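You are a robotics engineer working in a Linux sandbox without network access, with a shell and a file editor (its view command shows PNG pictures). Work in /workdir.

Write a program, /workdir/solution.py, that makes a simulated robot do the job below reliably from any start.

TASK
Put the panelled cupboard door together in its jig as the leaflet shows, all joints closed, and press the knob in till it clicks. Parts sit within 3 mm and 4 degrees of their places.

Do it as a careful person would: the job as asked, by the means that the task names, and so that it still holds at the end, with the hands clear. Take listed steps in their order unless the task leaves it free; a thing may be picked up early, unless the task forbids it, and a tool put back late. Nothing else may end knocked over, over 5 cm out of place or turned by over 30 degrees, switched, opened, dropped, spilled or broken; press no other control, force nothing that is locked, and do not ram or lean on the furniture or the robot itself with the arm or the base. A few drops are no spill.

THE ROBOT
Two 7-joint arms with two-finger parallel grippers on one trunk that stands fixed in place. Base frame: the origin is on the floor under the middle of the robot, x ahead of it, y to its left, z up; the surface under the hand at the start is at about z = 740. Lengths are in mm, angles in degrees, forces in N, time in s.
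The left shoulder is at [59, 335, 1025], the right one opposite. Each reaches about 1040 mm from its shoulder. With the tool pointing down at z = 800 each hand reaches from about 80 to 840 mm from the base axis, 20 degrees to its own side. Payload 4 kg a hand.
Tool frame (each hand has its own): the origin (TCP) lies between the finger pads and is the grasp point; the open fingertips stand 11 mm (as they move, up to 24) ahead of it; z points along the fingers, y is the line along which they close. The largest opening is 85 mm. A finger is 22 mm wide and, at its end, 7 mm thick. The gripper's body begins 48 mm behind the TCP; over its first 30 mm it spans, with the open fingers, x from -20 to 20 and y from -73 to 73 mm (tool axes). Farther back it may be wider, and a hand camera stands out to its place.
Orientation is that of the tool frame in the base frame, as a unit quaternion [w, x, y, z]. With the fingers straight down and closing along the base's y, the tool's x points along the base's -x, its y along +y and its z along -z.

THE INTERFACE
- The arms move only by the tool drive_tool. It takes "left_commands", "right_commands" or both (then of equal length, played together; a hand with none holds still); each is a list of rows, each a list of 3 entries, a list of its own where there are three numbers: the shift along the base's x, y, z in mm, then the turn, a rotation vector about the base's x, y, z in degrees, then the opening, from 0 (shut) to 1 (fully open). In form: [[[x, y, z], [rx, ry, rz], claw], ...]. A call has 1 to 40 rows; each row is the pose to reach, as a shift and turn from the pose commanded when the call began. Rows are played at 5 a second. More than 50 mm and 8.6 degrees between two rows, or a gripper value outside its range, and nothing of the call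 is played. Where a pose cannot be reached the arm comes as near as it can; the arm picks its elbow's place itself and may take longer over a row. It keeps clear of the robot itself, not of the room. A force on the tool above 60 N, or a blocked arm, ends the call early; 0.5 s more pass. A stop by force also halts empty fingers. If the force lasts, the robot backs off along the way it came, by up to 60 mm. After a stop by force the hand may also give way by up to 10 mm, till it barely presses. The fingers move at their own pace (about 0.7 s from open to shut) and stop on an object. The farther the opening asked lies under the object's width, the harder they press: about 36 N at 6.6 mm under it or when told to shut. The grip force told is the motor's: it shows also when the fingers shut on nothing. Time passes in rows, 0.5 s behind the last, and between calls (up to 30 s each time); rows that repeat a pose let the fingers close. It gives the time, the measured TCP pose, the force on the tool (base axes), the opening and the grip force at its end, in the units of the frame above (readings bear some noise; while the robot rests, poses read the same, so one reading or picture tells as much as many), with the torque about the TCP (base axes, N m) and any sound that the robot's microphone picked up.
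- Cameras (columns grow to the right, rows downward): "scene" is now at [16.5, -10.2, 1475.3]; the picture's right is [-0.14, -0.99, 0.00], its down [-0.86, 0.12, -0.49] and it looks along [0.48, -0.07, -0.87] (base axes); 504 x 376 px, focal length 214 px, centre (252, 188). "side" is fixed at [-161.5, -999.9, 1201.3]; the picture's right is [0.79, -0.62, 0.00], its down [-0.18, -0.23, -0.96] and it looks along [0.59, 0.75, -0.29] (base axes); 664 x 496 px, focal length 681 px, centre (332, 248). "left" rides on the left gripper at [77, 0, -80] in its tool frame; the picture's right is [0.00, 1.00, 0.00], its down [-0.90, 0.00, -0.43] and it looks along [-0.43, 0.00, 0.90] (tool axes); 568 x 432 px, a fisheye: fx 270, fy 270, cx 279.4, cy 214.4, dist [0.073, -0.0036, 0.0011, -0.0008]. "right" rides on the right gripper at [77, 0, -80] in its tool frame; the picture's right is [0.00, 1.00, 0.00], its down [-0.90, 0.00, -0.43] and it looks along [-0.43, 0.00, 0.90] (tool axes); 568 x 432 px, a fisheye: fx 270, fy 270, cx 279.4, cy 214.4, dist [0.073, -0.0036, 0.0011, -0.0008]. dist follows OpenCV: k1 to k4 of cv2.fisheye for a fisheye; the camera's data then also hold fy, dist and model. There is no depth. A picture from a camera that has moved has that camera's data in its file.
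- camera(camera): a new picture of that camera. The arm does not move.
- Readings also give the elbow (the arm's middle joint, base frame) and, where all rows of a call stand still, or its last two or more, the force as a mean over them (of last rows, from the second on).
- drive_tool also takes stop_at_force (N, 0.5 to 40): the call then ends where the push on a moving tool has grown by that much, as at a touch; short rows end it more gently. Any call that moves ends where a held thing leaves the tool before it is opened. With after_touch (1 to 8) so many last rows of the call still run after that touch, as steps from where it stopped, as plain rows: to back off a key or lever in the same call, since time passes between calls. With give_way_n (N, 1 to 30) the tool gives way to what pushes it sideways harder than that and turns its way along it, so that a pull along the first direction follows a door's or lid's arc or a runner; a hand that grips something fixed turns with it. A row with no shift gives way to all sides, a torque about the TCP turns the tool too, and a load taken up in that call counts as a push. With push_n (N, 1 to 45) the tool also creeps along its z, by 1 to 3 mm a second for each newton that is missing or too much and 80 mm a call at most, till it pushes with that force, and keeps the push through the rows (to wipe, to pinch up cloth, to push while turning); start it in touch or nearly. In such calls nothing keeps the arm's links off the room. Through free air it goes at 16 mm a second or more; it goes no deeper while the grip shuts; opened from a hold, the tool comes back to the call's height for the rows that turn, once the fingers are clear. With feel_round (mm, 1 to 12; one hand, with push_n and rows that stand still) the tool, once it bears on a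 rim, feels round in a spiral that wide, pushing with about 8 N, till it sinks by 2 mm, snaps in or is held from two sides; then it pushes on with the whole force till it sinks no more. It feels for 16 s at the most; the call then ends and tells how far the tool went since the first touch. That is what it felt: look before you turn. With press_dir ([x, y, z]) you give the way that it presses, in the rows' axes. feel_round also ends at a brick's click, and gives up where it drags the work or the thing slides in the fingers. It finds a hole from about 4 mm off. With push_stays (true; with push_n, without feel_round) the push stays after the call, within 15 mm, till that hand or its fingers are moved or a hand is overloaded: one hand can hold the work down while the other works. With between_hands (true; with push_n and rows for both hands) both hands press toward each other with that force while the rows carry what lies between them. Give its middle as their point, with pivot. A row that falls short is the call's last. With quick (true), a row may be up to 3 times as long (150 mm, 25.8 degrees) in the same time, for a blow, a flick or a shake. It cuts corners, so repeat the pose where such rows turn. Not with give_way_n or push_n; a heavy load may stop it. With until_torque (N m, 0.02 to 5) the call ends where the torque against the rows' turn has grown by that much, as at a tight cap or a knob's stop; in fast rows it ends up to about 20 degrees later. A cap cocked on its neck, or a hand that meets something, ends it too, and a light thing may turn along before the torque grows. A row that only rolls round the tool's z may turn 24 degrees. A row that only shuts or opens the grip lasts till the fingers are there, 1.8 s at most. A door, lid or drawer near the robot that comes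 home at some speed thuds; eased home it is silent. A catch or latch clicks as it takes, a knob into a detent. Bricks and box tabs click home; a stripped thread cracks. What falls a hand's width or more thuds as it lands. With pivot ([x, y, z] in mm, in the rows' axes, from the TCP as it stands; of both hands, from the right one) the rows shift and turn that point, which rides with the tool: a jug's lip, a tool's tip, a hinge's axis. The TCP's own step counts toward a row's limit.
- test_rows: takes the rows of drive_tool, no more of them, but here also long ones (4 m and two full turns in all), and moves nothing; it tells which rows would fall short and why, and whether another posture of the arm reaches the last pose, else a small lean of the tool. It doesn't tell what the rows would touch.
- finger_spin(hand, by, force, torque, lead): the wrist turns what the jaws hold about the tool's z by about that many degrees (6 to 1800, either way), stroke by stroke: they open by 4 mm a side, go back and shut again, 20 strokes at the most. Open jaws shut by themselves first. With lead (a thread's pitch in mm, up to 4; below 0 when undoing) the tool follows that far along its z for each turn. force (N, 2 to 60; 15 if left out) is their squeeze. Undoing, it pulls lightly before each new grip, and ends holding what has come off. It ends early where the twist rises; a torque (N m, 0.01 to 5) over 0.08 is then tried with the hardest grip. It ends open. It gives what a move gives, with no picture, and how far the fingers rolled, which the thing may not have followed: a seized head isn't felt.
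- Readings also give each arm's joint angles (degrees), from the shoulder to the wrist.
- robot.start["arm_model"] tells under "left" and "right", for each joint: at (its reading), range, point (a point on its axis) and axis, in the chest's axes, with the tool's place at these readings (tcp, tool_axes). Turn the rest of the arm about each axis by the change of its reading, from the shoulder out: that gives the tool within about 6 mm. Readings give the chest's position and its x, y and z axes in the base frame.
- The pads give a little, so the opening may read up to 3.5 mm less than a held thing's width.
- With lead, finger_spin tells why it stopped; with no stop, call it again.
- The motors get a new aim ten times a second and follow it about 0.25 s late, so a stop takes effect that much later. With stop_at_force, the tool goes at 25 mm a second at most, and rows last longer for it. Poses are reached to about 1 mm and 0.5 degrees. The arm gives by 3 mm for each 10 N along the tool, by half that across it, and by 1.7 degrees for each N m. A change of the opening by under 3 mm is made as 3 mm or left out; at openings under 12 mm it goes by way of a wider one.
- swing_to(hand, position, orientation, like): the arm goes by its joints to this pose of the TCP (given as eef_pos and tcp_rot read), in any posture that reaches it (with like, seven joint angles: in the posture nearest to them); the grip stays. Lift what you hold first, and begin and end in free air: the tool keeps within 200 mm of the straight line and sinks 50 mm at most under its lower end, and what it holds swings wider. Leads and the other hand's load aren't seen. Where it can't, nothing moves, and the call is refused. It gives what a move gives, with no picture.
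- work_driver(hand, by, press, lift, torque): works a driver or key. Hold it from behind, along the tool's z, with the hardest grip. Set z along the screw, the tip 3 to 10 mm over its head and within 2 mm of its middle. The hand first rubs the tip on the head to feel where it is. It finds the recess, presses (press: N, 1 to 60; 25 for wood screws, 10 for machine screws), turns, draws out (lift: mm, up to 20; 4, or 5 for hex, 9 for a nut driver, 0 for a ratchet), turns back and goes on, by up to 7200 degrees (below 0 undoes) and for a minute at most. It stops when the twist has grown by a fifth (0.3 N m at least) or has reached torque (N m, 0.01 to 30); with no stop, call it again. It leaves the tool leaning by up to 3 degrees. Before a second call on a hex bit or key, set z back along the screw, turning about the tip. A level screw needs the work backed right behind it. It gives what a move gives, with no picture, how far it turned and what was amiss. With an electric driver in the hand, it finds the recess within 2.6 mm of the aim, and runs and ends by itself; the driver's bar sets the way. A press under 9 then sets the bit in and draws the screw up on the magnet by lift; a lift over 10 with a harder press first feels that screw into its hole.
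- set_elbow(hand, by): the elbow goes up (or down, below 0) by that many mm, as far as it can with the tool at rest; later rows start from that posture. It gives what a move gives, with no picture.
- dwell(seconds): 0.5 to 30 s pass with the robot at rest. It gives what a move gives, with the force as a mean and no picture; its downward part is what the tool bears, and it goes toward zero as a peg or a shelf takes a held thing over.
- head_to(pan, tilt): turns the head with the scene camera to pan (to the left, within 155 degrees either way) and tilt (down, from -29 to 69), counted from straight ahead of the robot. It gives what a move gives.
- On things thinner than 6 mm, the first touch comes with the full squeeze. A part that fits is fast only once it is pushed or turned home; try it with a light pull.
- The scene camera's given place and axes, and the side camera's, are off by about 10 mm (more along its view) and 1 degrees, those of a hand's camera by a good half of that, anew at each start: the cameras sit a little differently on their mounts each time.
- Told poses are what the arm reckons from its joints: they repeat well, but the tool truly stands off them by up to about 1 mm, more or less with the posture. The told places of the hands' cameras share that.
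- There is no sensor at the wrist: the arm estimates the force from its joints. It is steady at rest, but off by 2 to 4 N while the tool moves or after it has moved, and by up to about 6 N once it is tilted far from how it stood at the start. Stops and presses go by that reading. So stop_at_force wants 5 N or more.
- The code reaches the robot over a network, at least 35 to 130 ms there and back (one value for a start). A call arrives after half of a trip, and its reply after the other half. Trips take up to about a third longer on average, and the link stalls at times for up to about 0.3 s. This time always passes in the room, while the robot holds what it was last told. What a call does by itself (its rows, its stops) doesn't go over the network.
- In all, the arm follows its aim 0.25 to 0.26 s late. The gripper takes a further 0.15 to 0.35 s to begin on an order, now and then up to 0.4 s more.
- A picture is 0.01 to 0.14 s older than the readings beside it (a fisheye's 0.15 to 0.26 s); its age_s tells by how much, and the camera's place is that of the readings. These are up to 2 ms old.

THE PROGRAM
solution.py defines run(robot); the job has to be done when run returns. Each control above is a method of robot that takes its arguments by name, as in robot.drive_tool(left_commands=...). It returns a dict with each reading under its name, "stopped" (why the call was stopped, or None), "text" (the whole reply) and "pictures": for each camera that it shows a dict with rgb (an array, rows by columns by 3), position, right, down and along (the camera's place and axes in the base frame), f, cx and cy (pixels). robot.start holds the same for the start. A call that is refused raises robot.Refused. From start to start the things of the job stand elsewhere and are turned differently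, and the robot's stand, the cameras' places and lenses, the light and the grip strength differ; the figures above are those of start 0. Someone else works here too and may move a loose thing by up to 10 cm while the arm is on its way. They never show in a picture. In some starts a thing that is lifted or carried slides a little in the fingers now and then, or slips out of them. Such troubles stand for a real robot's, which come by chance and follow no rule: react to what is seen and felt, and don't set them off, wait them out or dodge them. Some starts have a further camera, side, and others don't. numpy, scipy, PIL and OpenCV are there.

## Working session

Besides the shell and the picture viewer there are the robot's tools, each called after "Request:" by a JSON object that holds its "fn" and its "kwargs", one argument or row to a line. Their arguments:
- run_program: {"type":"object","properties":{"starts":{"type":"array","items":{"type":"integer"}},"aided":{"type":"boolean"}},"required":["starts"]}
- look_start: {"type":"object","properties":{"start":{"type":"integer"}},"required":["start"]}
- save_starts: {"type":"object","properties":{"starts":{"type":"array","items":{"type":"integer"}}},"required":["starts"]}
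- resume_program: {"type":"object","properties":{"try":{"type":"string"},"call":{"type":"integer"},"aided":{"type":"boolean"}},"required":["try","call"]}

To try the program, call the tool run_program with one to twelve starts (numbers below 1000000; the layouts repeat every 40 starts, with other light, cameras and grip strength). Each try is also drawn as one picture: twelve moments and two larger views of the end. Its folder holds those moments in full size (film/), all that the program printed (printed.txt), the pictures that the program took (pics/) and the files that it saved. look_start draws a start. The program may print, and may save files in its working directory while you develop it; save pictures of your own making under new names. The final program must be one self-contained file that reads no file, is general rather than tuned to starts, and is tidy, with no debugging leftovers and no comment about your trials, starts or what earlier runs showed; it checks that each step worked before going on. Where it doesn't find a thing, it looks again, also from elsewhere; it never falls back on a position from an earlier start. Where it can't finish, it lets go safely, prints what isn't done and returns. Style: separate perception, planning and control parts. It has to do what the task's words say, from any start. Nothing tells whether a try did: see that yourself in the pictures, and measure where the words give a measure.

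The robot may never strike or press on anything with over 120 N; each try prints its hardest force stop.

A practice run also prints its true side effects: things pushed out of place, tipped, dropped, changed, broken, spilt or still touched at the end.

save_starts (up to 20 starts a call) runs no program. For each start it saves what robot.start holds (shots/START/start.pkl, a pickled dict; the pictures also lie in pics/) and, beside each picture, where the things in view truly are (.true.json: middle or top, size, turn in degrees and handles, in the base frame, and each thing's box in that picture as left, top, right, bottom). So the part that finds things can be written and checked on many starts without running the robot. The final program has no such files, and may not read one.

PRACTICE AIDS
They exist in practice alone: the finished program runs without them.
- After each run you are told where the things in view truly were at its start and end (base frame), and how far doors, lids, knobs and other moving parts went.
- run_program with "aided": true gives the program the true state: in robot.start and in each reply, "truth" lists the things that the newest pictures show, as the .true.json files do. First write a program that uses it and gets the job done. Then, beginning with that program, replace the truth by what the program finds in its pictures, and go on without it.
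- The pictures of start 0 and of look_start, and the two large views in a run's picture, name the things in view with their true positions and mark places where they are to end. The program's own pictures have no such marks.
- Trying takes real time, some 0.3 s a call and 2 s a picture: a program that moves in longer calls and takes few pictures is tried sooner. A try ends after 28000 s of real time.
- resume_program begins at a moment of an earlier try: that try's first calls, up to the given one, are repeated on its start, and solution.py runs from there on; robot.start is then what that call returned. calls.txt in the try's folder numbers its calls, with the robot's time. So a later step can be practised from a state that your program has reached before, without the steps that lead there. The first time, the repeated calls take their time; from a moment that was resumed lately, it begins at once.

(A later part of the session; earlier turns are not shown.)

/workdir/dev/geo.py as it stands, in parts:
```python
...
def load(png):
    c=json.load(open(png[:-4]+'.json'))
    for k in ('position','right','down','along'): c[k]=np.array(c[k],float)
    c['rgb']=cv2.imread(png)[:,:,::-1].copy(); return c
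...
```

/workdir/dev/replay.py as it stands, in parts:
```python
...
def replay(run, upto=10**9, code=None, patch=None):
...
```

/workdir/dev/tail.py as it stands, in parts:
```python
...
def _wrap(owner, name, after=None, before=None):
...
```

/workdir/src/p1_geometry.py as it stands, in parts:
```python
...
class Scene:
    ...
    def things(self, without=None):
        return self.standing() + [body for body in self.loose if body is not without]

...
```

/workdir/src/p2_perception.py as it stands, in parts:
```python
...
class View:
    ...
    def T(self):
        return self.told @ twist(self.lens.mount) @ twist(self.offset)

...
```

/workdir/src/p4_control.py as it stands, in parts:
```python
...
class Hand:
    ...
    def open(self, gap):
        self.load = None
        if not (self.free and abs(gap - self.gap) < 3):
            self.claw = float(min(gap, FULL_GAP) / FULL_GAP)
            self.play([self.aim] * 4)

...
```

```bash
cd /workdir && cat src/p5_job.py
```

```text
# =============================================================================
# The job
# =============================================================================

FAMILIES = ("stile", "rail", "panel", "knob")


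class Scout:
    """Looks round with the hand cameras and keeps the scene true to the bench."""

    def __init__(self, rig, scene, pilot):
        self.rig, self.scene, self.pilot = rig, scene, pilot

    def tour(self, poses_of):
        views = []
        for hand in sorted(self.rig.hands.values(), key=lambda hand: -distance(hand.T, home(hand.side))[0]):
            if hand.free:
                self.pilot.park(hand.other)
                hand.open(FULL_GAP)
                views += [hand.look() for T in poses_of(hand.side) if self.pilot.try_travel(hand, T)]
        return views

    def get_bearings(self):
        """Find the jig, calibrate the cameras on it, then find all the rest."""
        scene, lenses = self.scene, [hand.lens for hand in self.rig.hands.values()]
        scene.clutter = [obstacle("unseen", shift(Z * BENCH), (200, 1200), span(900), (0, 150))]
        views = []
        for move in (0 * X, 70 * X, -70 * X):
            views += self.tour(lambda side: [shift(move) @ T for T in survey_poses(side)])
            for lens in lenses:
                balance(lens, [view for view in views if view.lens is lens])
            jig = find_jig(views)
            if jig:
                scene.clutter = [obstacle("unseen", jig.T, (-400, 400), span(900), (0, 50)),
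                                 obstacle("unseen", jig.T, (-60, 400), (-400, -180), (0, 135))]
                close = self.tour(lambda side: calibration_poses(side, jig))
                if calibrate(close + nearest_views(views, jig, [], 4), jig, lenses) > 0.7:
                    scene.jig = jig
                    find_furniture(views + close, scene)
                    return self.take_stock(views + close)
        raise Trouble("the jig was not found")

    def lacking(self, family):
        """How many parts of a family are neither in the door nor known on the bench."""
        known = self.scene.loose + list(self.scene.door.values())
        return sum(slot.kind.endswith(family) for slot in SLOTS.values()) - sum(b.kind.endswith(family) for b in known)

    def take_stock(self, views=None):
        """Find every loose part, with more and more views while any is lacking."""
        scene = self.scene
        views = views or self.tour(survey_poses)
        scene.loose = [part for part in scene.loose if self.still_there(views, part)]
        self.find_parts(views)
        for x, y, azimuth in ((130, -290, -50), (120, 0, 0), (60, 330, 30), (-170, -300, -30), (-150, 0, 0), (-150, 380, 30)):
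            if any(self.lacking(family) for family in FAMILIES):
                for turned_by in (-45, 45):
                    views += self.pilot.view_of(apply(scene.jig.T, (x, y, 10)), bearing(azimuth + turned_by, 62), 270)
                self.find_parts(views)
        self.identify(views)

    def still_there(self, views, part):
        twin = part.at(part.T)
        match = locate(views, twin, self.scene.things(part), looseness(part), reach=0)
        return match > SURE and distance(twin.T, part.T)[0] < 4

    def find_parts(self, views):
        scene = self.scene
        for panel in racked_panels(scene.rack) if scene.rack else []:
            taken = any(np.linalg.norm(body.position - panel.position) < 30 for body in scene.loose)
            if self.lacking("panel") and not taken and locate(views, panel, scene.things(), RACKED) > 0.5:
                scene.loose.append(panel)
        tall = [body for body in scene.things() if body.kind == "panel" or body in scene.door.values()]
        level = Slice(views, BENCH + 16, tall)
        wood = level.oak * unexplained(scene, 3)
        for family in ("stile", "rail"):
            if self.lacking(family):
                scene.loose += find_bars(views, wood, family, self.lacking(family), scene.things())
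        scene.clutter = find_clutter(level, scene)
        for place in knob_places(level, unexplained(scene, 3))[:3]:
            if self.lacking("knob"):
                close = [view for azimuth in (-50, 50) for view in self.pilot.view_of(place, bearing(azimuth, 58), 165)]
                knob = likeliest(close or views, knob_guesses(place), scene.things())
                scene.loose += [knob] if knob else []
        scene.clutter = find_clutter(level, scene)

    def identify(self, views):
        """Look at the edges of unknown stiles and rails till their grooves tell what they are."""
        scene = self.scene
        bars = [body for body in scene.loose if body.kind in ("stile", "rail")]
        signs = {bar: {side: groove_sign(views, bar, side, scene.things()) for side in (1, -1)} for bar in bars}
        edges = sorted(itertools.product(bars, (1, -1)), key=lambda edge: self.awkwardness(*edge))
        for bar, side in edges + edges:
            self.name_bars(views, signs)
            normal = side * bar.T[:3, 1]
            if bar.kind in ("stile", "rail") and not signs[bar][side] and normal[2] > -0.5:
                points = edge_face(bar, side, (-5, 0, 5))[::3].reshape(-1, 3) + 0.5 * normal
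                near = self.pilot.view_of(points, normal + 0.7 * Z, 185, cone=48)
                if near:
                    views = near + views
                    locate(views, bar, scene.things(), looseness(bar), reach=0)
                    signs[bar][side] = groove_sign(views, bar, side, scene.things())
        self.name_bars(views, signs)

    @staticmethod
    def awkwardness(bar, side):
        normal = side * bar.T[:3, 1]
        return np.linalg.norm((bar.position + 200 * normal - (350, 0, 0))[:2]) - 400 * normal[2]

    def name_bars(self, views, signs):
        """Give each bar whose edges are known well enough its kind, with its y toward its groove."""
        scene = self.scene
        for bar, sign in list(signs.items()) * 2:
            if bar.kind == "rail" and (sum(sign.values()) == 2 or not self.lacking("end rail")):
                kind = "middle rail"
            elif bar.kind == "rail" and sign[1] != sign[-1] and (-1 in sign.values() or not self.lacking("middle rail")):
                kind = "end rail"
            elif bar.kind == "stile" and sign[1] != sign[-1]:
                kind = "plain stile"
            else:
                continue
            T = bar.T @ turn(Z, 180 * (sign[1] < sign[-1]))
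            if bar.kind == "stile":
                ways = [(hole_sign(views, bar.at(T @ way), scene.things(bar)), T @ way) for way in HALF_TURNS[::2]]
                seen, drilled = max(ways, key=lambda way: way[0])
                if self.lacking("drilled stile") and (seen > 0 or not self.lacking("plain stile")):
                    kind, T = "drilled stile", drilled
                elif not self.lacking("plain stile"):
                    continue
            bar.kind, bar.shape, bar.T = kind, SHAPES[kind], T

    def check_place(self, part, views):
        """See that a loose part lies where it is thought to, and mend its pose."""
        before = part.T
        if locate(views, part, self.scene.things(), looseness(part)) < SURE or distance(before, part.T)[0] > 8:
            part.T = before
            raise Trouble(f"the {part.kind} is not where it should be")

    def measure_load(self, hand, views, roughly=True):
        """Fit the held part, and the door with it, to the views; the part may have slid between the pads."""
        part = hand.load
        spread = (4, 0.6, 4, 0.4, 3, 0.4) if roughly else (0.7, 0.5, 0.7, 0.3, 0.5, 0.3)
        if part.kind == "knob":
            spread = np.add(spread, (0, 0, 0, 2, 5 if roughly else 2, 2))
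        free, others = Free(part, spread, hand.T), door_play(self.scene)
        if roughly:
            search(views, free, self.scene.things(), 24)
        fit(views, [free] + others, self.scene.things())
        if free.match < 0.45:
            part.T = hand.T @ hand.held
            raise Trouble(f"the {part.kind} cannot be made out in the hand")
        hand.held = inv(hand.T) @ part.T


class Porter:
    """Takes parts up, passes them from hand to hand and lays them down."""

    def __init__(self, rig, scene, pilot, scout):
        self.rig, self.scene, self.pilot, self.scout = rig, scene, pilot, scout

    def reach_for(self, part, options):
        """Bring a hand over the part for the first of these picks that it gets to, and give that pick."""
        for pick in options:
            hand, tool = self.rig.hands[pick.side], pick.tool(part)
            above = shift(pick.lift(part)) @ tool
            hand.open(pick.opening)
            try:
                self.pilot.travel(hand, within_reach(hand.side, (shift(30 * Z) @ above)[None], REACH - 2)[0], [above, tool])
                return pick
            except Trouble:
                if pick is options[-1]:
                    raise

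    def take(self, part, options):
        """Grip a part by one of these picks and lift it; gives the pick."""
        pick = self.reach_for(part, options)
        hand = self.rig.hands[pick.side]
        self.scout.check_place(part, [hand.look()])
        tool, lift = pick.tool(part), pick.lift(part)
        hand.go(shift(lift) @ tool)
        if hand.feel(tool, 10) and distance(hand.T, tool)[0] > 3:
            hand.go(shift(lift) @ tool)
            raise Trouble(f"the fingers met something at the {part.kind}")
        if not hand.shut(pick.grip.width):
            hand.open(pick.opening)
            hand.go(shift(lift) @ tool)
            raise Trouble(f"the fingers did not shut on the {part.kind}")
        part.T = part.T @ pick.stance
        hand.carry(part, pick.grip)
        hand.go_by(lift)
        return pick

    @staticmethod
    def let_go(hand):
        hand.open(release_gap(hand.grip))
        hand.back_off()

    def lay_down(self, hand, goal):
        part = hand.load
        self.pilot.travel(hand, hand.tool_for(shift(30 * Z) @ goal), [hand.tool_for(goal)])
        self.scout.measure_load(hand, [hand.look()])
        hand.go(hand.tool_for(shift(15 * Z) @ goal))
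        hand.feel(hand.tool_for(shift(-Z) @ goal), 6)
        self.let_go(hand)
        part.T = goal
        self.scout.check_place(part, [hand.look()])

    def free_hands(self):
        """Lay down whatever the hands hold, and open them."""
        for hand in self.rig.hands.values():
            if hand.load:
                holding = [Pick(hand.side, Grip(inv(hand.held), hand.grip.width, 0), np.eye(4), 0, 0)]
                ways = shifts_for(hand.load, holding, self.scene, lambda moved: 0.0)
                if ways:
                    self.lay_down(hand, ways[0][2])
            if not hand.load and not hand.free:
                hand.open(max(hand.gap + 10, 30))

    def hand_over(self, giver, plan):
        taker, part = giver.other, plan.part
        self.pilot.travel(giver, giver.tool_for(plan.meeting))
        self.scout.measure_load(giver, [giver.look()])
        taker.open(plan.grip.width + 22)
        tool = part.T @ plan.grip.T
        self.pilot.travel(taker, tool @ shift(-Z * RETREAT), [tool])
        self.scout.measure_load(giver, [giver.look(), taker.look()])
        tool = part.T @ plan.grip.T
        taker.go(tool @ shift(-Z * 40))
        if taker.feel(tool, 10) or not taker.shut(plan.grip.width):
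            taker.open(plan.grip.width + 22)
            taker.go(tool @ shift(-Z * RETREAT))
            raise Trouble(f"the {part.kind} could not be passed over")
        taker.carry(part, plan.grip)
        giver.open(giver.grip.width + 22)
        giver.back_off()
        return taker


class Fitter:
    """Puts the part that a hand holds into its slot."""

    NUDGES = ((0, 0), (0, 0), (1, 0), (-1, 0), (0, 1), (0, -1), (0, 0))

    def __init__(self, hand, plan, scene, pilot, scout):
        self.hand, self.helper, self.slot, self.plan = hand, hand.other, plan.slot, plan
        self.scene, self.pilot, self.scout = scene, pilot, scout

    def aim(self, short, nudge=(0, 0)):
        """The tool pose that holds the part so far short of its seat, and a little to one side."""
        goal = seat(self.slot, self.scene.jig, self.scene.door) @ self.plan.symmetry
        aside = np.insert(np.array(nudge, float), np.abs(self.slot.way).argmax(), 0)
        return self.hand.tool_for(shift(aside - self.slot.way * short) @ goal)

    def short_of_seat(self):
        return (self.aim(0)[:3, 3] - self.hand.T[:3, 3]) @ self.slot.way

    def joint(self):
        """Points about the place where the part enters its joint."""
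        slot = self.slot
        points = apply(shift(-slot.way * slot.travel) @ self.scene.jig.T @ slot.T, SHAPES[slot.kind].skin)
        front = points[points @ slot.way > (points @ slot.way).max() - 1]
        return front[::len(front) // 12 + 1] - 2 * slot.way - 11 * X * (slot.kind != "knob")

    def watch(self):
        """A view of the joint from the side, by the other hand."""
        azimuth, elevation = (75, 12) if self.slot.kind == "knob" else (55, 28)
        ahead = [self.hand.gripper(T) for T in (self.aim(0), self.aim(0) @ shift(-Z * RETREAT))]
        return self.pilot.view_of(self.joint(), bearing(azimuth * self.helper.side, elevation),
                                  230 if self.slot.kind.endswith("stile") else 165, [self.helper], 35, ahead)

    def bring(self):
        """Hold the part just before its joint."""
        travel = self.slot.travel
        self.pilot.travel(self.hand, self.aim(travel + 24), [self.aim(travel), self.aim(0)])
        self.scout.measure_load(self.hand, [self.hand.look()] + self.watch())
        self.line_up()

    def line_up(self, roughly=False):
        """Correct the part's place before its joint by what both cameras show."""
        for _ in range(3):
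            self.hand.go(self.aim(self.slot.travel + HOVER))
            self.scout.measure_load(self.hand, [self.hand.look(), self.helper.look()], roughly)
            length, angle = distance(self.hand.aim, self.aim(self.slot.travel + HOVER))
            if length < 1.5 and angle < 0.7:
                return
            roughly = False

    def slide_in(self):
        """Lower the part by feel; where it lands on a rim, lift it, look again and try a little to the side."""
        hand, travel = self.hand, self.slot.travel
        for nudge in self.NUDGES:
            hand.go(self.aim(travel + 3, nudge))
            hand.feel(self.aim(-6, nudge), 8)
            if self.short_of_seat() < travel - 8:
                hand.feel(self.aim(-9, nudge), 18)
            if self.short_of_seat() < 1.5:
                return
            hand.go(self.aim(travel + HOVER, nudge))
            self.line_up(roughly=True)
        raise Trouble(f"the {self.slot.name} does not go in")

    def brace(self):
        """Hold the top stile with the other hand."""
        helper, stile = self.helper, self.scene.door["top stile"]
        _, tool = brace_for(stile, helper.side, [self.aim(0), self.aim(20)], Boxes(self.scene.obstacles(stile)))
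        if tool is None:
            raise Trouble("the door cannot be held")
        helper.open(THICKNESS + 14)
        self.pilot.travel(helper, tool @ shift(-Z * RETREAT), [tool])
        if helper.feel(tool, 10) or not helper.shut(THICKNESS):
            helper.open(THICKNESS + 14)
            helper.go(tool @ shift(-Z * RETREAT))
            raise Trouble("the top stile could not be gripped")

    def press_in(self):
        hand, travel = self.hand, self.slot.travel
        self.brace()
        self.line_up()
        hand.go(self.aim(travel + 3))
        for force in (8, 15, 25, 35):
            hand.feel(self.aim(-12), force)
            self.short_of_seat()
        hand.open(release_gap(hand.grip))
        self.helper.open(THICKNESS + 14)
        self.helper.back_off()

    def confirm(self):
        """See that the part sits in its place, and count it to the door."""
        scene, part = self.scene, self.plan.part
        views, others = [self.hand.look(), self.helper.look()], door_play(scene)
        part.T = goal = scene.jig.T @ self.slot.T
        free = Free(part, (0.8, 0.8, 1.5, 0.4, 0.5, 0.5))
        search(views, free, scene.things(), 10)
        fit(views, [free] + others, scene.things())
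        length, angle = distance(part.T, goal)
        if free.match < 0.4 or length > 2.5 or angle > 3:
            raise Trouble(f"the {self.slot.name} does not sit in its place")
        scene.loose.remove(part)
        scene.door[self.slot.name] = part


class Joiner:
    """Puts the door together, stage by stage."""

    ATTEMPTS = 3
    EASY = 5.0

    def __init__(self, robot):
        self.rig, self.scene = Rig(robot), Scene()
        self.pilot = Pilot(self.rig, self.scene)
        self.scout = Scout(self.rig, self.scene, self.pilot)
        self.porter = Porter(self.rig, self.scene, self.pilot, self.scout)
        self.shifted = []

    def work(self):
        self.scout.get_bearings()
        for stage in STAGES:
            failures = 0
            while self.open_slots(stage):
                try:
                    self.advance(stage)
                except Trouble as trouble:
                    failures += 1
                    if failures >= self.ATTEMPTS:
                        raise
                    print(f"Looking again, since {trouble}.")
                    self.porter.free_hands()
                    self.scout.take_stock()

    def open_slots(self, names=tuple(SLOTS)):
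        return [SLOTS[name] for name in names if name not in self.scene.door]

    def built_before(self, slot):
        """The parts, not yet there, that will stand in the jig when this slot's turn comes."""
        earlier = itertools.takewhile(lambda stage: slot.name not in stage, STAGES)
        return [Body(s.kind, self.scene.jig.T @ s.T) for stage in earlier for s in self.open_slots(stage)]

    def plans(self, part, slot, T=None):
        """Plans for a part and a slot; with T, as they would be if the part lay there."""
        fixed = Boxes(self.scene.obstacles(part) + self.built_before(slot))
        return plans_for(part if T is None else part.at(T), slot, self.scene.jig.T @ slot.T, fixed)

    def advance(self, stage):
        """Do the next thing that this stage needs: seat a part, or first lay one somewhere handier."""
        scene, slots = self.scene, self.open_slots(stage)
        if stage is STAGES[1] and len(slots) == len(stage) and self.fetch_from_behind():
            return
        plans = {(part, slot): self.plans(part, slot) for slot in slots for part in scene.loose if part.kind == slot.kind}
        costs = {pair: min([plan.cost for plan in plans[pair]] + [2 * self.EASY]) for pair in plans}
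        chosen = best_pairs(costs)
        if chosen and costs[chosen[0]] < self.EASY:
            return self.install(plans[chosen[0]])
        unknown = [(part, None) for part in scene.loose if part.kind in ("stile", "rail") and slots[0].kind.endswith(part.kind)]
        for part, slot in chosen + unknown:
            if self.shifted.count(part) < 3 and self.lay_elsewhere(part, [slot] if slot else []):
                return
        for pair in chosen:
            if plans[pair]:
                return self.install(plans[pair])
        raise Trouble(f"no {slots[0].kind} can be {'taken' if chosen else 'found'}")

    def fetch_from_behind(self):
        """Move a part that the growing door would shut in; tells whether one was moved."""
        for part in self.scene.loose:
            slots = [slot for slot in self.open_slots() if slot.kind.endswith(part.kind)]
            if part.kind != "panel" and part not in self.shifted:
                door = self.built_before(SLOTS["right panel"] if part.kind.endswith("rail") else slots[0])
                options = picks(part, Boxes(self.scene.obstacles(part) + door))
                if (not options or options[0].cost > 3) and self.lay_elsewhere(part, slots):
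                    return True
        return False

    def lay_elsewhere(self, part, slots):
        """Lay a part where it can be taken for one of the slots; tells whether a way was found."""
        def onward(T):
            return min([plan.cost for slot in slots for plan in self.plans(part, slot, T)[:1]], default=np.inf)

        slots = [slot for slot in slots if slot.kind == part.kind]
        options = picks(part, Boxes(self.scene.obstacles(part)))
        ways = shifts_for(part, options, self.scene, onward)[:4] if options and part.kind != "panel" else []
        if not ways:
            return False
        self.shifted.append(part)
        pick = self.porter.take(part, [pick for _, pick, _ in ways])
        self.porter.lay_down(self.rig.hands[pick.side], next(goal for _, p, goal in ways if p is pick))
        self.scout.identify([])
        return True

    def install(self, plans):
        pick = self.porter.take(plans[0].part, [plan.pick for plan in plans[:4]])
        plan = next(plan for plan in plans if plan.pick is pick)
        hand = self.rig.hands[pick.side]
        if plan.meeting is not None:
            hand = self.porter.hand_over(hand, plan)
        fitter = Fitter(hand, plan, self.scene, self.pilot, self.scout)
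        fitter.bring()
        if plan.slot.kind == "knob":
            fitter.press_in()
        else:
            fitter.slide_in()
        self.porter.let_go(hand)
        fitter.confirm()

    def leave(self):
        try:
            self.porter.free_hands()
        finally:
            for hand in self.rig.hands.values():
                self.pilot.park(hand)


def run(robot):
    joiner = Joiner(robot)
    try:
        joiner.work()
    except Trouble as trouble:
        print(f"Giving up, since {trouble}.")
    try:
        joiner.leave()
    except Trouble as trouble:
        print(f"The hands could not be cleared, since {trouble}.")
    undone = [slot.name for slot in joiner.open_slots()]
    print("Not done: " + ", ".join(undone) + "." if undone else "The door is together and its knob is in.")
```

```bash
cd /workdir && sed -n 320,352p src/p3_planning.py; cat dev/build.py dev/tail.py dev/hooks.py; cat dev/replay.py; cat dev/mock.py
```

```text
    along = turn(closing, tilt)[:3, :3] @ approach
    return frame(np.cross(closing, along), along, np.asarray(tip) - fingertip(width) * along)


def bar_grips(places, tilts, liked_tilt):
    """Grips across a bar's width from a face, and across its thickness from an edge."""
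    for (place, cost), tilt in itertools.product(places, tilts):
        corner, slope = 11 * abs(np.sin(np.radians(tilt))), np.tan(np.radians(tilt))
        cost += 0.5 * ((abs(tilt) - liked_tilt) / 45) ** 2 + excess(abs(tilt), 45, 15)
        depth = THICKNESS / 2 - 2.5 - corner
        yield pinch((place - slope * depth, 0, -depth), -Z, Y, tilt, WIDTH), WIDTH, cost
        depth = WIDTH / 2 - 4 - corner
        yield pinch((place - slope * depth, -depth, 0), -Y, -Z, tilt, THICKNESS), THICKNESS, cost


def panel_grips():
    for place, tilt in itertools.product((0, -12, 12), range(-48, 49, 12)):
        yield (pinch((place, PANEL_HEIGHT / 2 - 42, 0), -Y, Z, tilt, PANEL_FIELD), PANEL_FIELD,
               0.5 * (tilt / 45) ** 2 + abs(place) / 60)


def knob_grips():
    for angle in range(0, 181, 15):
        along = turn(Y, angle)[:3, 0]
        yield pinch(8 * along, X, Y, angle, 2 * HEAD_RADIUS), 2 * HEAD_RADIUS, 0.5 * ((angle - 40) / 60) ** 2


@lru_cache(maxsize=None)
def grips_of(kind):
    if kind == "knob":
        basic, copies = knob_grips(), KNOB_ROLLS[:1]
    elif kind == "panel":
        basic, copies = panel_grips(), HALF_TURNS
import glob,sys
src=''.join(open(f).read() for f in sorted(glob.glob('/workdir/src/p[1-5]*.py')))
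if 'final' not in sys.argv:
    extra=''.join(open(a).read() for a in sys.argv[1:])
    src+='\n_HOOKS = %r\n'%(open('/workdir/dev/hooks.py').read()+extra)+open('/workdir/dev/tail.py').read()
open('/workdir/solution.py','w').write(src)
compile(src,'solution.py','exec'); print(len(src.split('\n')),'lines')


# ---------------- dev only ----------------
import pickle as _pk, time as _time, traceback as _tb, os as _os, functools as _ft
np.set_printoptions(precision=2, suppress=True, linewidth=200)
_LOG = []
_N = [0]
def dlog(*a):
    _LOG.append('[%3d] ' % _N[0] + ' '.join(str(x) for x in a))
    if _os.environ.get('ECHO'): print(_LOG[-1])
class _Rec:
    def __init__(s, robot):
        s._r = robot; s.start = robot.start; s.Refused = robot.Refused; s.tape = []
    def __getattr__(s, name):
        def f(**kw):
            _N[0] += 1
            try: rep = getattr(s._r, name)(**kw)
            except s.Refused as e:
                s.tape.append((name, kw, ('refused', str(e)))); dlog('REFUSED', name, e); raise
            s.tape.append((name, kw, rep))
            if rep.get('stopped') and 'as was asked' not in rep['stopped']: dlog('  STOPPED:', rep['stopped'][:200])
            if name == 'test_rows' and 'short' in rep['text']: dlog('  oracle:', rep['text'][:170])
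            snd = [l for l in rep.get('text', '').split('\n') if any(w in l for w in ('sound', 'hear', 'click', 'thud', 'microphone'))]
            if snd: dlog('  SOUND', snd)
            return rep
        return f
def _rv(T): return Rotation.from_matrix(T[:3, :3]).as_rotvec(degrees=True)
def _wrap(owner, name, after=None, before=None):
    g = owner if isinstance(owner, dict) else None
    old = g[name] if g is not None else getattr(owner, name)
    @_ft.wraps(old)
    def new(*a, **k):
        st = before(*a, **k) if before else None
        r = old(*a, **k)
        if after: after(r, st, *a, **k)
        return r
    if g is not None: g[name] = new
    else: setattr(owner, name, new)
_G = globals()
exec(_HOOKS)
_run = run
def run(robot):
    rec = _Rec(robot); t0 = _time.process_time()
    try: _run(rec)
    except BaseException as e:
        if not isinstance(e, StopIteration): print(_tb.format_exc()[-1200:])
        dlog(_tb.format_exc())
        if _os.environ.get('ECHO'): raise
    finally:
        if not _os.environ.get('REPLAY'):
            dlog('cpu', round(_time.process_time() - t0), 'clock', [t[2]['clock'] for t in rec.tape if isinstance(t[2], dict) and 'clock' in t[2]][-1:], 'pics', sum(t[0] == 'camera' for t in rec.tape))
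            open('log.txt', 'w').write('\n'.join(_LOG) + '\n')
            _pk.dump((rec.start, rec.tape), open('tape.pkl', 'wb'))
_FR=[None]
_wrap(_G,'fit',before=lambda v,f,*a,**k: _FR.__setitem__(0,f))
_wrap(_G,'calibrate',lambda r,s,v,j,l: dlog('calibrate %.2f'%r,len(v),j.position,_rv(j.T),[x.mount for x in l]))
_wrap(Scout,'take_stock',lambda r,s,me,*a: [dlog('  stock',b.kind,b.position,b.T[:3,0],b.T[:3,1]) for b in me.scene.loose]+[dlog('  clutter',[(b.position[:2].round().tolist(),b.shape.boxes[0,1].round().tolist()) for b in me.scene.clutter])])
_wrap(_G,'groove_depth',lambda r,s,*a: dlog('  groove %.2f'%r))
_wrap(_G,'likeliest',lambda r,s,v,g,t: dlog('  likeliest',g[0][0].kind,r.position if r else None))
_wrap(Porter,'take',before=lambda me,p,o: dlog('TAKE',p.kind,p.position,o[0].side,'cost %.1f'%o[0].cost,'toolz',o[0].tool(p)[:3,2]),after=lambda r,s,me,p,o: dlog('  taken option',o.index(r),'gap',me.rig.hands[r.side].gap,me.rig.hands[r.side].joints.round()))
_wrap(Joiner,'install',before=lambda me,pl: dlog('INSTALL',pl[0].slot.name,'%.1f'%pl[0].cost))
_wrap(Porter,'lay_down',before=lambda me,h,g: dlog('LAY',h.load.kind,g[:3,3],g[:3,0]))
_wrap(Porter,'hand_over',before=lambda me,h,p: dlog('HANDOVER',p.meeting[:3,3],p.meeting[:3,0],p.pick.grip.T[:3,3],p.grip.T[:3,3]))
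_wrap(Scout,'measure_load',before=lambda me,h,*a,**k: h.held.copy(),after=lambda r,s,me,h,v,*a,**k: dlog('  load',len(v),'moved(tool)',(h.held@inv(s))[:3,3],_rv(h.held@inv(s)),'match %.2f'%_FR[0][0].match,_FR[0][0].count,'err',_FR[0][0].error[:3],'cam',[np.abs(x.offset[:3]).max().round(1).item() for x in v],'rest',[round(f.match,2) for f in _FR[0][1:]]))
_wrap(Scout,'check_place',before=lambda me,p,v: p.T.copy(),after=lambda r,s,me,p,v: dlog('  place',*step_between(s,p.T),'match %.2f'%_FR[0][0].match,_FR[0][0].count))
_wrap(Hand,'feel',before=lambda h,*a: h.T.copy(),after=lambda r,s,h,g,*a: dlog('  feel',h.name,a,r,'went',h.T[:3,3]-s[:3,3],'left',g[:3,3]-h.T[:3,3],'F',h.force))
_wrap(Fitter,'confirm',after=lambda r,s,me: dlog('CONFIRMED',me.slot.name,*step_between(me.scene.jig.T@me.slot.T,me.plan.part.T),'%.2f'%_FR[0][0].match,_FR[0][0].count))
_wrap(Fitter,'short_of_seat',after=lambda r,*a: dlog('  short %.2f'%r))
_wrap(Trouble,'__init__',before=lambda me,*a: dlog('TROUBLE',*a,'(last fit %.2f %d)'%(_FR[0][0].match,_FR[0][0].count) if _FR[0] else ''))
_wrap(Pilot,'try_travel',after=lambda r,s,me,h,g,*a: r or dlog('  no way',h.name,h.T[:3,3].round(),g[:3,3].round(),g[:3,2]))
_wrap(Pilot,'view_of',after=lambda r,s,me,p,t,*a,**k: dlog('  post',r and unit(r[0].T[:3,3]-np.atleast_2d(p).mean(0)),unit(t)))
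def _sw(r,s,h,g,q):
    e=np.abs(h.joints-q).max()
    if e>15: dlog('  swing off',h.name,q.round(),h.joints.round())
_wrap(Hand,'swing',after=_sw)
"""replay(run_dir, upto) -> namespace, joiner : replays a tape through the run's own solution.py"""
import pickle, os, sys
class Stop(BaseException): pass
class Player:
    class Refused(Exception): pass
    def __init__(s, start, tape, upto): s.start, s.tape, s.upto, s.n = start, tape, upto, 0
    def __getattr__(s, name):
        def f(**kw):
            if s.n >= s.upto or s.n >= len(s.tape): raise Stop()
            nm, k, rep = s.tape[s.n]; s.n += 1
            if nm != name: raise RuntimeError(f'tape diverged at {s.n}: {nm} vs {name}')
            if isinstance(rep, tuple): raise s.Refused(rep[1])
            return rep
        return f
def replay(run, upto=10**9, code=None, patch=None):
    os.environ['REPLAY'] = '1'
    G = {'__name__': 'sol'}
    exec(compile(open(code or f'/workdir/runs/{run}/solution.py').read(), 'sol', 'exec'), G)
    for line in open('/workdir/dev/dbg.py').read().split('\n')[:0]: pass
    exec('\n'.join(l for l in open('/workdir/dev/dbg.py').read().split('\n') if not l.startswith('for _f in')), G)
    if patch: exec(patch, G)
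    start, tape = pickle.load(open(f'/workdir/runs/{run}/tape.pkl', 'rb'))
    rec = G['_Rec'](Player(start, tape, upto)); J = G['Joiner'](rec)
    G['J'] = J; G['TAPE'] = tape
    try: J.work()
    except Stop: pass
    except G['Trouble'] as e: print('trouble', e)
    return G
"""Kinematic dry run of planning and control on true layouts (no pictures)."""
import sys, os, pickle, time
os.environ['REPLAY']='1'; os.environ['OMP_NUM_THREADS']='1'; os.environ['OPENBLAS_NUM_THREADS']='1'
exec(compile(open('/workdir/solution.py').read(),'sol','exec'))
exec('\n'.join(l for l in open('/workdir/dev/dbg.py').read().split('\n') if not l.startswith('for _f in')))
class Fake:
    class Refused(Exception): pass
    def __init__(s,n):
        s.start=pickle.load(open(f'/workdir/shots/{n}/start.pkl','rb')); s.r={k:v for k,v in s.start.items() if k!='pictures'}; s.r['clock']=0; s.width={}; s.swings=0
        s.T={h:qpose(s.start,h) for h in ('left','right')}; s.chain={}
    def reply(s,text=''):
        for h in s.T:
            x,y,z,w=Rotation.from_matrix(s.T[h][:3,:3]).as_quat(); s.r[h+'_eef_pos']=s.T[h][:3,3].tolist(); s.r[h+'_tcp_rot']=[w,x,y,z]
            s.r[h+'_elbow']=s.chain[h].forward(np.array([s.r[h+'_joint angles']]))[1][0]
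        return dict(s.r,stopped=None,text=text)
    def follow(s,h,rows):
        q=np.array(s.r[h+'_joint angles']); T0=s.T[h]; T=T0
        for m,r,c in rows:
            T=pose(Rotation.from_rotvec(r,degrees=True).as_matrix()@T0[:3,:3],T0[:3,3]+m)
            if distance(T,T0)[0]<1e-6 and distance(T,T0)[1]<1e-6: continue
            cost,J=strains(1 if h=='left' else -1,T[None]); d=np.abs(J[0]-q).sum(1)+np.where(np.isfinite(cost[0]),0,1e5)
            if d.min()>=1e5: return None,None
            q=J[0,d.argmin()]
        return T,q
    def drive_tool(s,**k):
        for h in s.T:
            rows=k.get(h+'_commands')
            if rows:
                assert 1<=len(rows)<=40
                T,q=s.follow(h,rows)
                if T is not None: s.T[h]=T; s.r[h+'_joint angles']=q
                s.r[h+'_finger_gap']=rows[-1][2]*85 if rows[-1][2]>0 else s.width[h]
                s.r['clock']+=0.6+0.2*len(rows)
        return s.reply('click')
    def test_rows(s,**k):
        h=list(k)[0].split('_')[0]
        return {'text':'ok' if s.follow(h,k[h+'_commands'])[0] is not None else 'rows fall short'}
    def swing_to(s,hand,position,orientation,like):
        w,x,y,z=orientation; s.T[hand]=pose(Rotation.from_quat([x,y,z,w]).as_matrix(),position); s.r[hand+'_joint angles']=like; s.r['clock']+=3.9; s.swings+=1
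        return s.reply()
    def dwell(s,seconds): s.r['clock']+=1; return s.reply()
def dry(n,edit=None):
    _LOG.clear(); _N[0]=0
    F=Fake(n); rec=_Rec(F); J=Joiner(rec); tr=truth_scene(n)
    if edit: edit(tr)
    for h in J.rig.hands.values(): F.chain[h.name]=h.chain
    def bearings(me):
        for k in ('jig','rack','furniture','clutter','loose'): setattr(me.scene,k,getattr(tr,k))
    Scout.get_bearings=bearings
    Scout.take_stock=lambda me,v=None:None
    Scout.check_place=Scout.measure_load=lambda *a,**k:None
    Hand.look=lambda h:type('V',(),{'T':h.T@CAMERA})
    def confirm(me):
        me.plan.part.T=me.scene.jig.T@me.slot.T; me.scene.loose.remove(me.plan.part); me.scene.door[me.slot.name]=me.plan.part
    Fitter.confirm=confirm
    if not hasattr(Hand,'_shut'): Hand._shut=Hand.shut
    def shut(h,w): F.width[h.name]=w; return h._shut(w)
    Hand.shut=shut
    exec(open('/workdir/dev/mock_extra.py').read(),globals(),{'F':F,'J':J}) if os.path.exists('/workdir/dev/mock_extra.py') else None
    t=time.process_time(); err=''
    try: J.work(); J.leave()
    except Trouble as e: err='FAIL '+str(e)
    L='\n'.join(_LOG); open(f'/tmp/mock_{n}.txt','w').write(L)
    print(n,'clock %d'%F.r['clock'],'swings',F.swings,'cpu %d'%(time.process_time()-t),'lays',[l.split('LAY ')[1].split(' [')[0] for l in _LOG if 'LAY' in l],'hand',L.count('HANDOVER'),'noway',L.count('no way'),'nopost',L.count('post []'),'costs',[l.split()[-1] for l in _LOG if 'INSTALL' in l],[l[6:70] for l in _LOG if 'TROUBLE' in l][:3],err,flush=True)
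    return J
if __name__=='__main__':
    for n in eval(sys.argv[1]): dry(n)
```

View /workdir/start0/pics/000_scene.png

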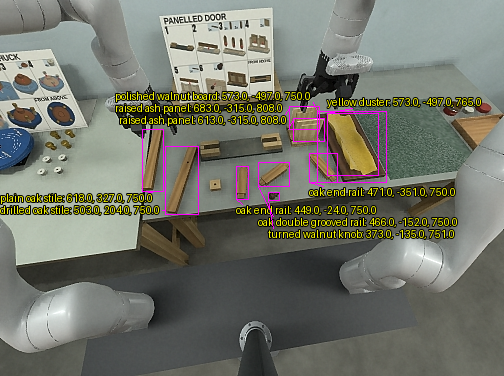

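```bash
cd /workdir && cat dev/dbg.py; ls runs | tail -20; grep -n -A12 "INSTALL.*panel" runs/011_start0/log.txt | cut -c1-220 | head -60
```

```text
import pickle,time,glob,os
for _f in sorted(glob.glob('/workdir/src/p[1-4]*.py')): exec(open(_f).read())
np.set_printoptions(precision=2,suppress=True,linewidth=170)
def qpose(rep,h):
    q=rep[h+'_tcp_rot']; return pose(Rotation.from_quat([q[1],q[2],q[3],q[0]]).as_matrix(),rep[h+'_eef_pos'])
def mkview(pic,rep,h,lenses):
    hands=[Body('hand',qpose(rep,k),hand_shape(min(85,round(rep[k+'_finger_gap'])),k==h)) for k in ('left','right')]
    return View(pic,lenses[h],hands)
def overlay(view,bodies,scene,sc=3,crop=True,pad=25,gain=1.4,rot=True):
    im=np.clip(view.raw*view.lens.gains*gain,0,255).astype(np.uint8)
    im=cv2.resize(im,None,fx=sc,fy=sc,interpolation=cv2.INTER_CUBIC); allp=[]
    for b in bodies:
        e=Edges(view,view.colours(),b,scene,3)
        if not len(e.points): continue
        pl,st=e.peaks(); m=np.abs(pl).min(1); allp.append(e.pixels)
        for p,mm in zip(e.pixels,m):
            cv2.circle(im,tuple(np.round(((p+0.5)*sc-0.5)*16).astype(int)),14,(0,255,0) if mm<0.9 else (255,0,255),-1,cv2.LINE_AA,4)
    if crop and allp:
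        p=np.concatenate(allp); lo=np.maximum((p.min(0)-pad)*sc,0).astype(int); hi=((p.max(0)+pad)*sc).astype(int)
        im=im[lo[1]:hi[1],lo[0]:hi[0]]
    return im[::-1,::-1] if rot else im
def sheet(f,ims,W=1600):
    rows=[];cur=[]
    for i in ims:
        if i.ndim==2: i=np.repeat((np.clip(i,0,1)*255).astype(np.uint8)[...,None],3,2)
        i=np.clip(i,0,255).astype(np.uint8)[:,:W]
        if sum(c.shape[1]+2 for c in cur)+i.shape[1]>W and cur: rows.append(cur);cur=[]
        cur.append(i)
    rows.append(cur); out=[]
    for r in rows:
        h=max(i.shape[0] for i in r); a=np.concatenate([np.pad(i,((0,h+2-i.shape[0]),(0,2),(0,0))) for i in r],1); out.append(a)
    w=max(a.shape[1] for a in out)
    cv2.imwrite(f,np.concatenate([np.pad(a,((0,0),(0,w-a.shape[1]),(0,0))) for a in out],0)[:,:,::-1])
def load_survey(s):
    start,out=pickle.load(open(f'/workdir/runs/008_start{s}/views.pkl','rb'))
    L={'left':Lens(),'right':Lens()}
    V=[(tag,h,mkview(pic,rep,h,L)) for tag,h,rep,pic,_ in out]
    return start,L,V
import json
def truth(s):
    T={}
    for f in glob.glob(f'/workdir/shots/{s}/pics/*.true.json'):
        for t in json.load(open(f))['things']: T[(t['name'],tuple(t['centre']))]=t
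    return list(T.values())
def truth_scene(s):
    T=truth(s); sc=Scene()
    pan=sorted([t['centre'] for t in T if 'panel' in t['name']])
    jx=round((pan[0][0]-13)/50)*50+18
    if len(pan)==1 and False: pass
    jy=pan[0][1]+275
    sc.jig=Body('jig',shift((jx,jy,740))); sc.rack=Body('rack',shift((jx+30,jy-275,740)))
    sc.furniture=[Body('shelf',shift((jx+210.6,jy+30,740)))]
    sc.clutter=[obstacle('clutter',shift((jx-45,jy-457,740)),span(180),span(85),(0,45)),obstacle('clutter',shift((jx-170,jy+120,740)),span(20),span(20),(0,22))]
    for x in (-5,65): sc.loose.append(Body('panel',frame(-Y,-X,(jx+x,jy-275,808.5))))
    for t in T:
        n=t['name']
        if 'stile' in n: sc.loose.append(Body('plain stile' if 'plain' in n else 'drilled stile',shift(t['centre'])@turn(Z,t['yaw'])))
        elif 'rail' in n: sc.loose.append(Body('middle rail' if 'double' in n else 'end rail',shift(t['centre'])@turn(Z,t['yaw']-90)))
        elif 'knob' in n:
            R=turn(Z,t['yaw']+30)@turn(Y,90-t['tilt']); sc.loose.append(Body('knob',shift(t['centre'])@R@shift((-10.5,0,0))))
    return sc
002_start1
004_start0
005_start0
006_start0
007_start0
008_start0
008_start1
008_start10
008_start13
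008_start27
008_start33
009_start0
010_start0
011_start0
011_start2
011_start3
011_start5
95:[270] INSTALL right panel 0.0
96-[270] TAKE panel [ 613.25 -315.15  808.49] -1 cost 0.0 toolz [ 0.  0. -1.]
97-[279] TROUBLE the panel is not where it should be (last fit 0.37 142)
98-[309]   stock panel [ 682.69 -314.53  808.48] [-0. -1.  0.] [0. 0. 1.]
99-[309]   stock drilled stile [502.75 203.56 750.  ] [ 0.96 -0.27  0.  ] [0.27 0.96 0.  ]
100-[309]   stock knob [ 368.48 -125.1   753.69] [ 0.37 -0.89 -0.26] [ 0.92  0.38 -0.03]
101-[309]   stock panel [ 611.42 -315.38  808.49] [-0. -1. -0.] [-0.08  0.    1.  ]
102-[309]   clutter [([573.0, -496.0], [86.0, 179.0, 48.0]), ([448.0, 80.0], [22.0, 22.0, 24.0])]
103:[309] INSTALL right panel 0.0
104-[309] TAKE panel [ 682.69 -314.53  808.48] -1 cost 0.0 toolz [-0. -0. -1.]
105-[314] TROUBLE the panel is not where it should be (last fit 0.40 187)
106-[340]   stock panel [ 682.69 -314.53  808.48] [-0. -1.  0.] [0. 0. 1.]
107-[340]   stock drilled stile [502.75 203.56 750.  ] [ 0.96 -0.27  0.  ] [0.27 0.96 0.  ]
108-[340]   stock knob [ 368.48 -125.1   753.69] [ 0.37 -0.89 -0.26] [ 0.92  0.38 -0.03]
109-[340]   stock panel [ 611.41 -320.29  808.49] [-0. -1.  0.] [-0.08  0.    1.  ]
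110-[340]   clutter [([573.0, -496.0], [179.0, 86.0, 48.0]), ([448.0, 81.0], [21.0, 22.0, 24.0])]
111:[340] INSTALL right panel 0.0
112-[340] TAKE panel [ 682.69 -314.53  808.48] -1 cost 0.0 toolz [-0. -0. -1.]
113-[345] TROUBLE the panel is not where it should be (last fit 0.44 186)
114-[347] cpu 38 clock [663.3] pics 73
```

```bash
cd /workdir && python - <<'E'
import pickle
s,t=pickle.load(open('runs/011_start5/tape.pkl','rb'))
for i in range(150,166):
    n,k,r=t[i]
    if isinstance(r,dict) and 'clock' in r: print(i+1,n,r['clock'],r['left_finger_gap'],r['right_finger_gap'],r['left_finger_force'],r['right_finger_force'],[ (len(v),v[-1][2]) for kk,v in k.items() if kk.endswith('commands')], r['stopped'])
    else: print(i+1,n)
print(t[158][2]['text'])
E
grep -n "^\[1[4-6]" runs/011_start5/log.txt | cut -c1-200
```

```text
151 drive_tool 269.9 85.2 52.5 0.0 0.0 [(1, 0.611764705882353)] None
152 swing_to 282.8 85.2 52.5 0.0 0.1 [] None
153 test_rows
154 dwell 284.1 85.2 52.5 0.1 0.1 [] None
155 camera
156 drive_tool 285.3 85.2 52.5 0.1 0.0 [(2, 0.611764705882353)] None
157 drive_tool 287.7 85.2 52.5 0.0 0.0 [(9, 0.611764705882353)] None
158 drive_tool 289.9 85.2 0.0 0.0 32.8 [(5, 0.0)] None
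159 drive_tool 292.2 85.2 52.5 0.0 0.0 [(4, 0.611764705882353)] None
160 drive_tool 293.2 85.2 52.5 0.1 0.1 [(2, 0.611764705882353)] None
161 test_rows
162 drive_tool 294.2 85.2 52.5 0.0 0.1 [(1, 0.611764705882353)] None
163 swing_to 297.9 85.2 52.5 0.0 0.1 [] None
164 swing_to 311.4 85.2 52.5 0.0 0.2 [] None
165 dwell 312.5 85.2 52.5 0.0 0.1 [] None
166 camera
clock: 292.2
left_eef_pos: [536.9, 26.5, 876.3]
left_tcp_rot: [0.419, 0.627, 0.657, 0.012]
left_contact_force: [0.0, -0.9, -0.3]
left_mean force: [-0.12, -0.84, -0.47]
left_torque: [0.11, -0.02, 0.11]
left_finger_gap: 85.2
left_finger_force: 0.0
left_joint angles: [0.6, 39.6, -34.7, 126.6, -8.6, -29.1, -102.5]
left_elbow: [326.0, 334.0, 1351.2]
right_eef_pos: [457.6, -114.0, 766.3]
right_tcp_rot: [-0.356, 0.329, 0.864, 0.135]
right_contact_force: [-1.4, 2.9, -0.2]
right_mean force: [-1.45, 2.85, -0.25]
right_torque: [-0.15, 0.17, -0.06]
right_finger_gap: 52.5
right_finger_force: 0.0
right_joint angles: [-5.0, 63.6, -22.7, 79.6, -14.9, 68.9, 136.5]
right_elbow: [433.9, -368.9, 1214.0]
right joints allow a turn about the tool's z of: [350.0, -90.0]
chest position: [0.2, 0.1, 1024.8]
chest axes: [[1.0, 0.0, 0.0], [0.0, 1.0, 0.0], [0.0, 0.0, 1.0]]
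head pan, tilt: [-5.0, 53.0]
47:[140]   load 2 moved(tool) [0.08 0.23 0.56] [-0.31 -0.12 -0.03] match 0.81 318 err [0.32 0.17 0.23] cam [0.9, 1.1] rest [0.76]
48:[142]   feel right (8,) False went [ -0.2   0.4 -28.2] left [ 0.2  -0.19 -5.42] F [-3.1 -1.   6.4]
49:[142]   short -0.58
50:[143]   feel right (18,) False went [ 0.   0.  -0.1] left [ 0.2  -0.19 -8.32] F [-4.8 -1.9 11.1]
51:[143]   short -0.68
52:[148] CONFIRMED bottom stile [-0.13  0.18 -0.26] [-0.11  0.77 -0.15] 0.93 399
53:[148] INSTALL middle rail 0.0
54:[148] TAKE middle rail [ 454.77 -112.25  750.  ] -1 cost 0.0 toolz [-0.53  0.47 -0.71]
55:[155]   place [-0.55  1.28 -0.  ] [-0.   -0.    0.08] match 1.00 132
56:[157]   feel right (10,) False went [  0.6   0.2 -34.1] left [-0.53 -0.16  0.23] F [-1.4  3.2 -1. ]
57:[160] TROUBLE the fingers did not shut on the middle rail (last fit 1.00 132)
```

```bash
cd /workdir && sed -n 55,110p runs/011_start5/log.txt | cut -c1-200; grep "stock middle" runs/011_start5/log.txt | cut -c1-200
```

```text
[155]   place [-0.55  1.28 -0.  ] [-0.   -0.    0.08] match 1.00 132
[157]   feel right (10,) False went [  0.6   0.2 -34.1] left [-0.53 -0.16  0.23] F [-1.4  3.2 -1. ]
[160] TROUBLE the fingers did not shut on the middle rail (last fit 1.00 132)
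[189]   stock panel [ 614.7 -314.8  808.5] [ 0. -1.  0.] [-0.01  0.    1.  ]
[189]   stock panel [ 684.14 -314.07  808.47] [-0. -1.  0.] [-0.  0.  1.]
[189]   stock drilled stile [601.34 221.3  750.  ] [-1.   -0.05  0.  ] [ 0.05 -1.   -0.  ]
[189]   stock end rail [ 490.27 -329.72  750.  ] [-0.98  0.21  0.  ] [-0.21 -0.98 -0.  ]
[189]   stock end rail [ 461.91 -234.22  750.  ] [ 0.94 -0.34 -0.  ] [ 0.34  0.94 -0.  ]
[189]   stock knob [428.4  121.99 754.11] [ 0.89 -0.38 -0.26] [0.4  0.92 0.03]
[189]   stock middle rail [503.23 -43.92 750.  ] [-0.78  0.63 -0.  ] [-0.63 -0.78 -0.  ]
[189]   clutter [([575.0, -496.0], [86.0, 179.0, 48.0]), ([448.0, 79.0], [21.0, 22.0, 24.0])]
[189] INSTALL middle rail 0.0
[189] TAKE middle rail [503.23 -43.92 750.  ] -1 cost 0.0 toolz [-0.55  0.44 -0.71]
[194]   place [-0.61  0.63 -0.  ] [-0.   -0.    0.03] match 1.00 132
[196]   feel right (10,) False went [ -0.2   0.3 -34.5] left [ 0.23 -0.39  0.43] F [-1.2  1.2 -0.6]
[198]   taken option 0 gap 36.0 [  3.  67. -24.  61. -14.  81. 129.]
[212]   post [-0.52  0.72  0.46] [-0.51  0.72  0.47]
[212]   load 2 moved(tool) [ 1.07 -0.25  1.39] [-0.05  0.02 -0.21] match 0.81 166 err [0.34 0.26 0.31] cam [1.1, 0.8] rest [0.97, 0.91]
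[216]   load 2 moved(tool) [ 0.04  0.   -0.25] [-0.06 -0.05 -0.06] match 0.76 165 err [0.26 0.25 0.27] cam [1.0, 0.8] rest [0.91, 0.86]
[218]   feel right (8,) True went [  0.1   0.2 -22.1] left [ 0.38 -0.53 -4.98] F [-1.5 -1.5  0.7]
[218]   short -1.02
[219]   feel right (18,) False went [ 0.4  0.2 -0.1] left [-0.02 -0.73 -7.88] F [-3.9 -2.2 10.9]
[219]   short -1.12
[224] CONFIRMED middle rail [-0.08  0.32 -1.27] [-0.07  0.07  0.03] 0.83 312
[224] INSTALL right rail 0.5
[224] TAKE end rail [ 461.91 -234.22  750.  ] -1 cost 0.4 toolz [-0.67  0.24 -0.71]
[232]   place [-0.78  1.18  0.  ] [-0.   -0.    0.13] match 0.79 130
[234]   feel right (10,) False went [ -0.1  -0.1 -34. ] left [-0.04 -0.17  0.43] F [-1.1  2.4  1.4]
[236]   taken option 0 gap 36.0 [-16.  67. -40.  72.  12.  88. 140.]
[249]   post [-0.65  0.67  0.36] [-0.51  0.72  0.47]
[249]   load 2 moved(tool) [ 2.16 -0.1  -0.41] [-0.07 -1.19  0.13] match 0.86 99 err [0.4  0.25 0.42] cam [1.1, 0.5] rest [0.93, 0.87, 0.67]
[253]   load 2 moved(tool) [ 0.06 -0.06 -0.12] [ 0.02  0.03 -0.03] match 0.82 98 err [0.27 0.21 0.33] cam [0.9, 0.5] rest [0.85, 0.87, 0.68]
[255]   feel right (8,) True went [  0.6   0.6 -20.6] left [-0.19 -0.29 -5.53] F [-0.3 -2.1  0.1]
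[255]   short -0.47
[256]   feel right (18,) False went [ 0.1  0.1 -0.2] left [-0.29 -0.39 -8.33] F [-3.5 -3.5 12.2]
[256]   short -0.67
[261] CONFIRMED right rail [ 0.26 -0.08 -1.24] [-0.02 -0.07 -0.5 ] 0.89 273
[261] INSTALL left rail 0.6
[261] TAKE end rail [ 490.27 -329.72  750.  ] -1 cost 0.3 toolz [-0.25  0.05 -0.97]
[270]   place [-0.41  1.01 -0.  ] [0.   0.   0.09] match 0.99 132
[272]   feel right (10,) False went [ -0.3  -0.7 -34. ] left [ 0.65 -0.13  0.08] F [-0.3 -0.2 -0.4]
[274]   taken option 0 gap 36.0 [-26.  54. -44.  88.  33.  68. 142.]
[274]   no way right [ 506. -332.  802.] [600.  93. 901.] [ 0.97  0.   -0.26]
[292]   post [-0.25  0.73  0.64] [-0.51  0.72  0.47]
[292]   load 2 moved(tool) [ 1.9  -0.32  0.18] [-0.34 -0.24 -0.37] match 0.87 184 err [0.13 0.17 0.2 ] cam [1.8, 1.4] rest [0.92, 0.87, 0.83, 1.0]
[296]   load 2 moved(tool) [0.38 0.07 0.21] [-0.12  0.05 -0.03] match 0.77 187 err [0.13 0.16 0.18] cam [1.6, 1.4] rest [0.93, 0.91, 0.9, 0.0]
[298]   feel right (8,) False went [  0.2   0.2 -21.6] left [-0.07 -0.4  -4.96] F [-2.9 -4.9  6.3]
[298]   short -1.04
[299]   feel right (18,) False went [ 0.3  0.1 -0.2] left [-0.37 -0.5  -7.76] F [-4.2 -5.3 10.4]
[299]   short -1.24
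[304] CONFIRMED left rail [ 0.06  0.72 -0.83] [ 0.14 -0.    0.42] 0.91 197
[304] INSTALL right panel 0.0
[304] TAKE panel [ 614.7 -314.8  808.5] -1 cost 0.0 toolz [ 0.01 -0.   -1.  ]
[312] TROUBLE the panel is not where it should be (last fit 0.46 187)
[341]   stock panel [ 614.7 -314.8  808.5] [ 0. -1.  0.] [-0.01  0.    1.  ]
[341]   stock panel [ 684.14 -314.07  808.47] [-0. -1.  0.] [-0.  0.  1.]
[ 98]   stock middle rail [ 454.77 -112.25  750.  ] [-0.74  0.67 -0.  ] [-0.67 -0.74  0.  ]
[189]   stock middle rail [503.23 -43.92 750.  ] [-0.78  0.63 -0.  ] [-0.63 -0.78 -0.  ]
```

```bash
cd /workdir && cat > /tmp/a.py <<'E'
import sys; sys.path.insert(0,'dev')
from replay import replay
import pickle
G=replay('011_start0',279,patch="""
SV=[]
_wrap(Scout,'check_place',before=lambda me,p,v: SV.append((p,p.T.copy(),v)))
""")
J=G['J']; p,T,v=G['SV'][-1]; p.T=T
ims=[G['overlay'](v[0],[p],J.scene.things(),sc=3,pad=60), G['overlay'](v[0],[],J.scene.things(),sc=1,crop=False)]
G['sheet']('/tmp/o.png',ims)
E
python /tmp/a.py
```

```text
Looking again, since the panel is not where it should be.
```

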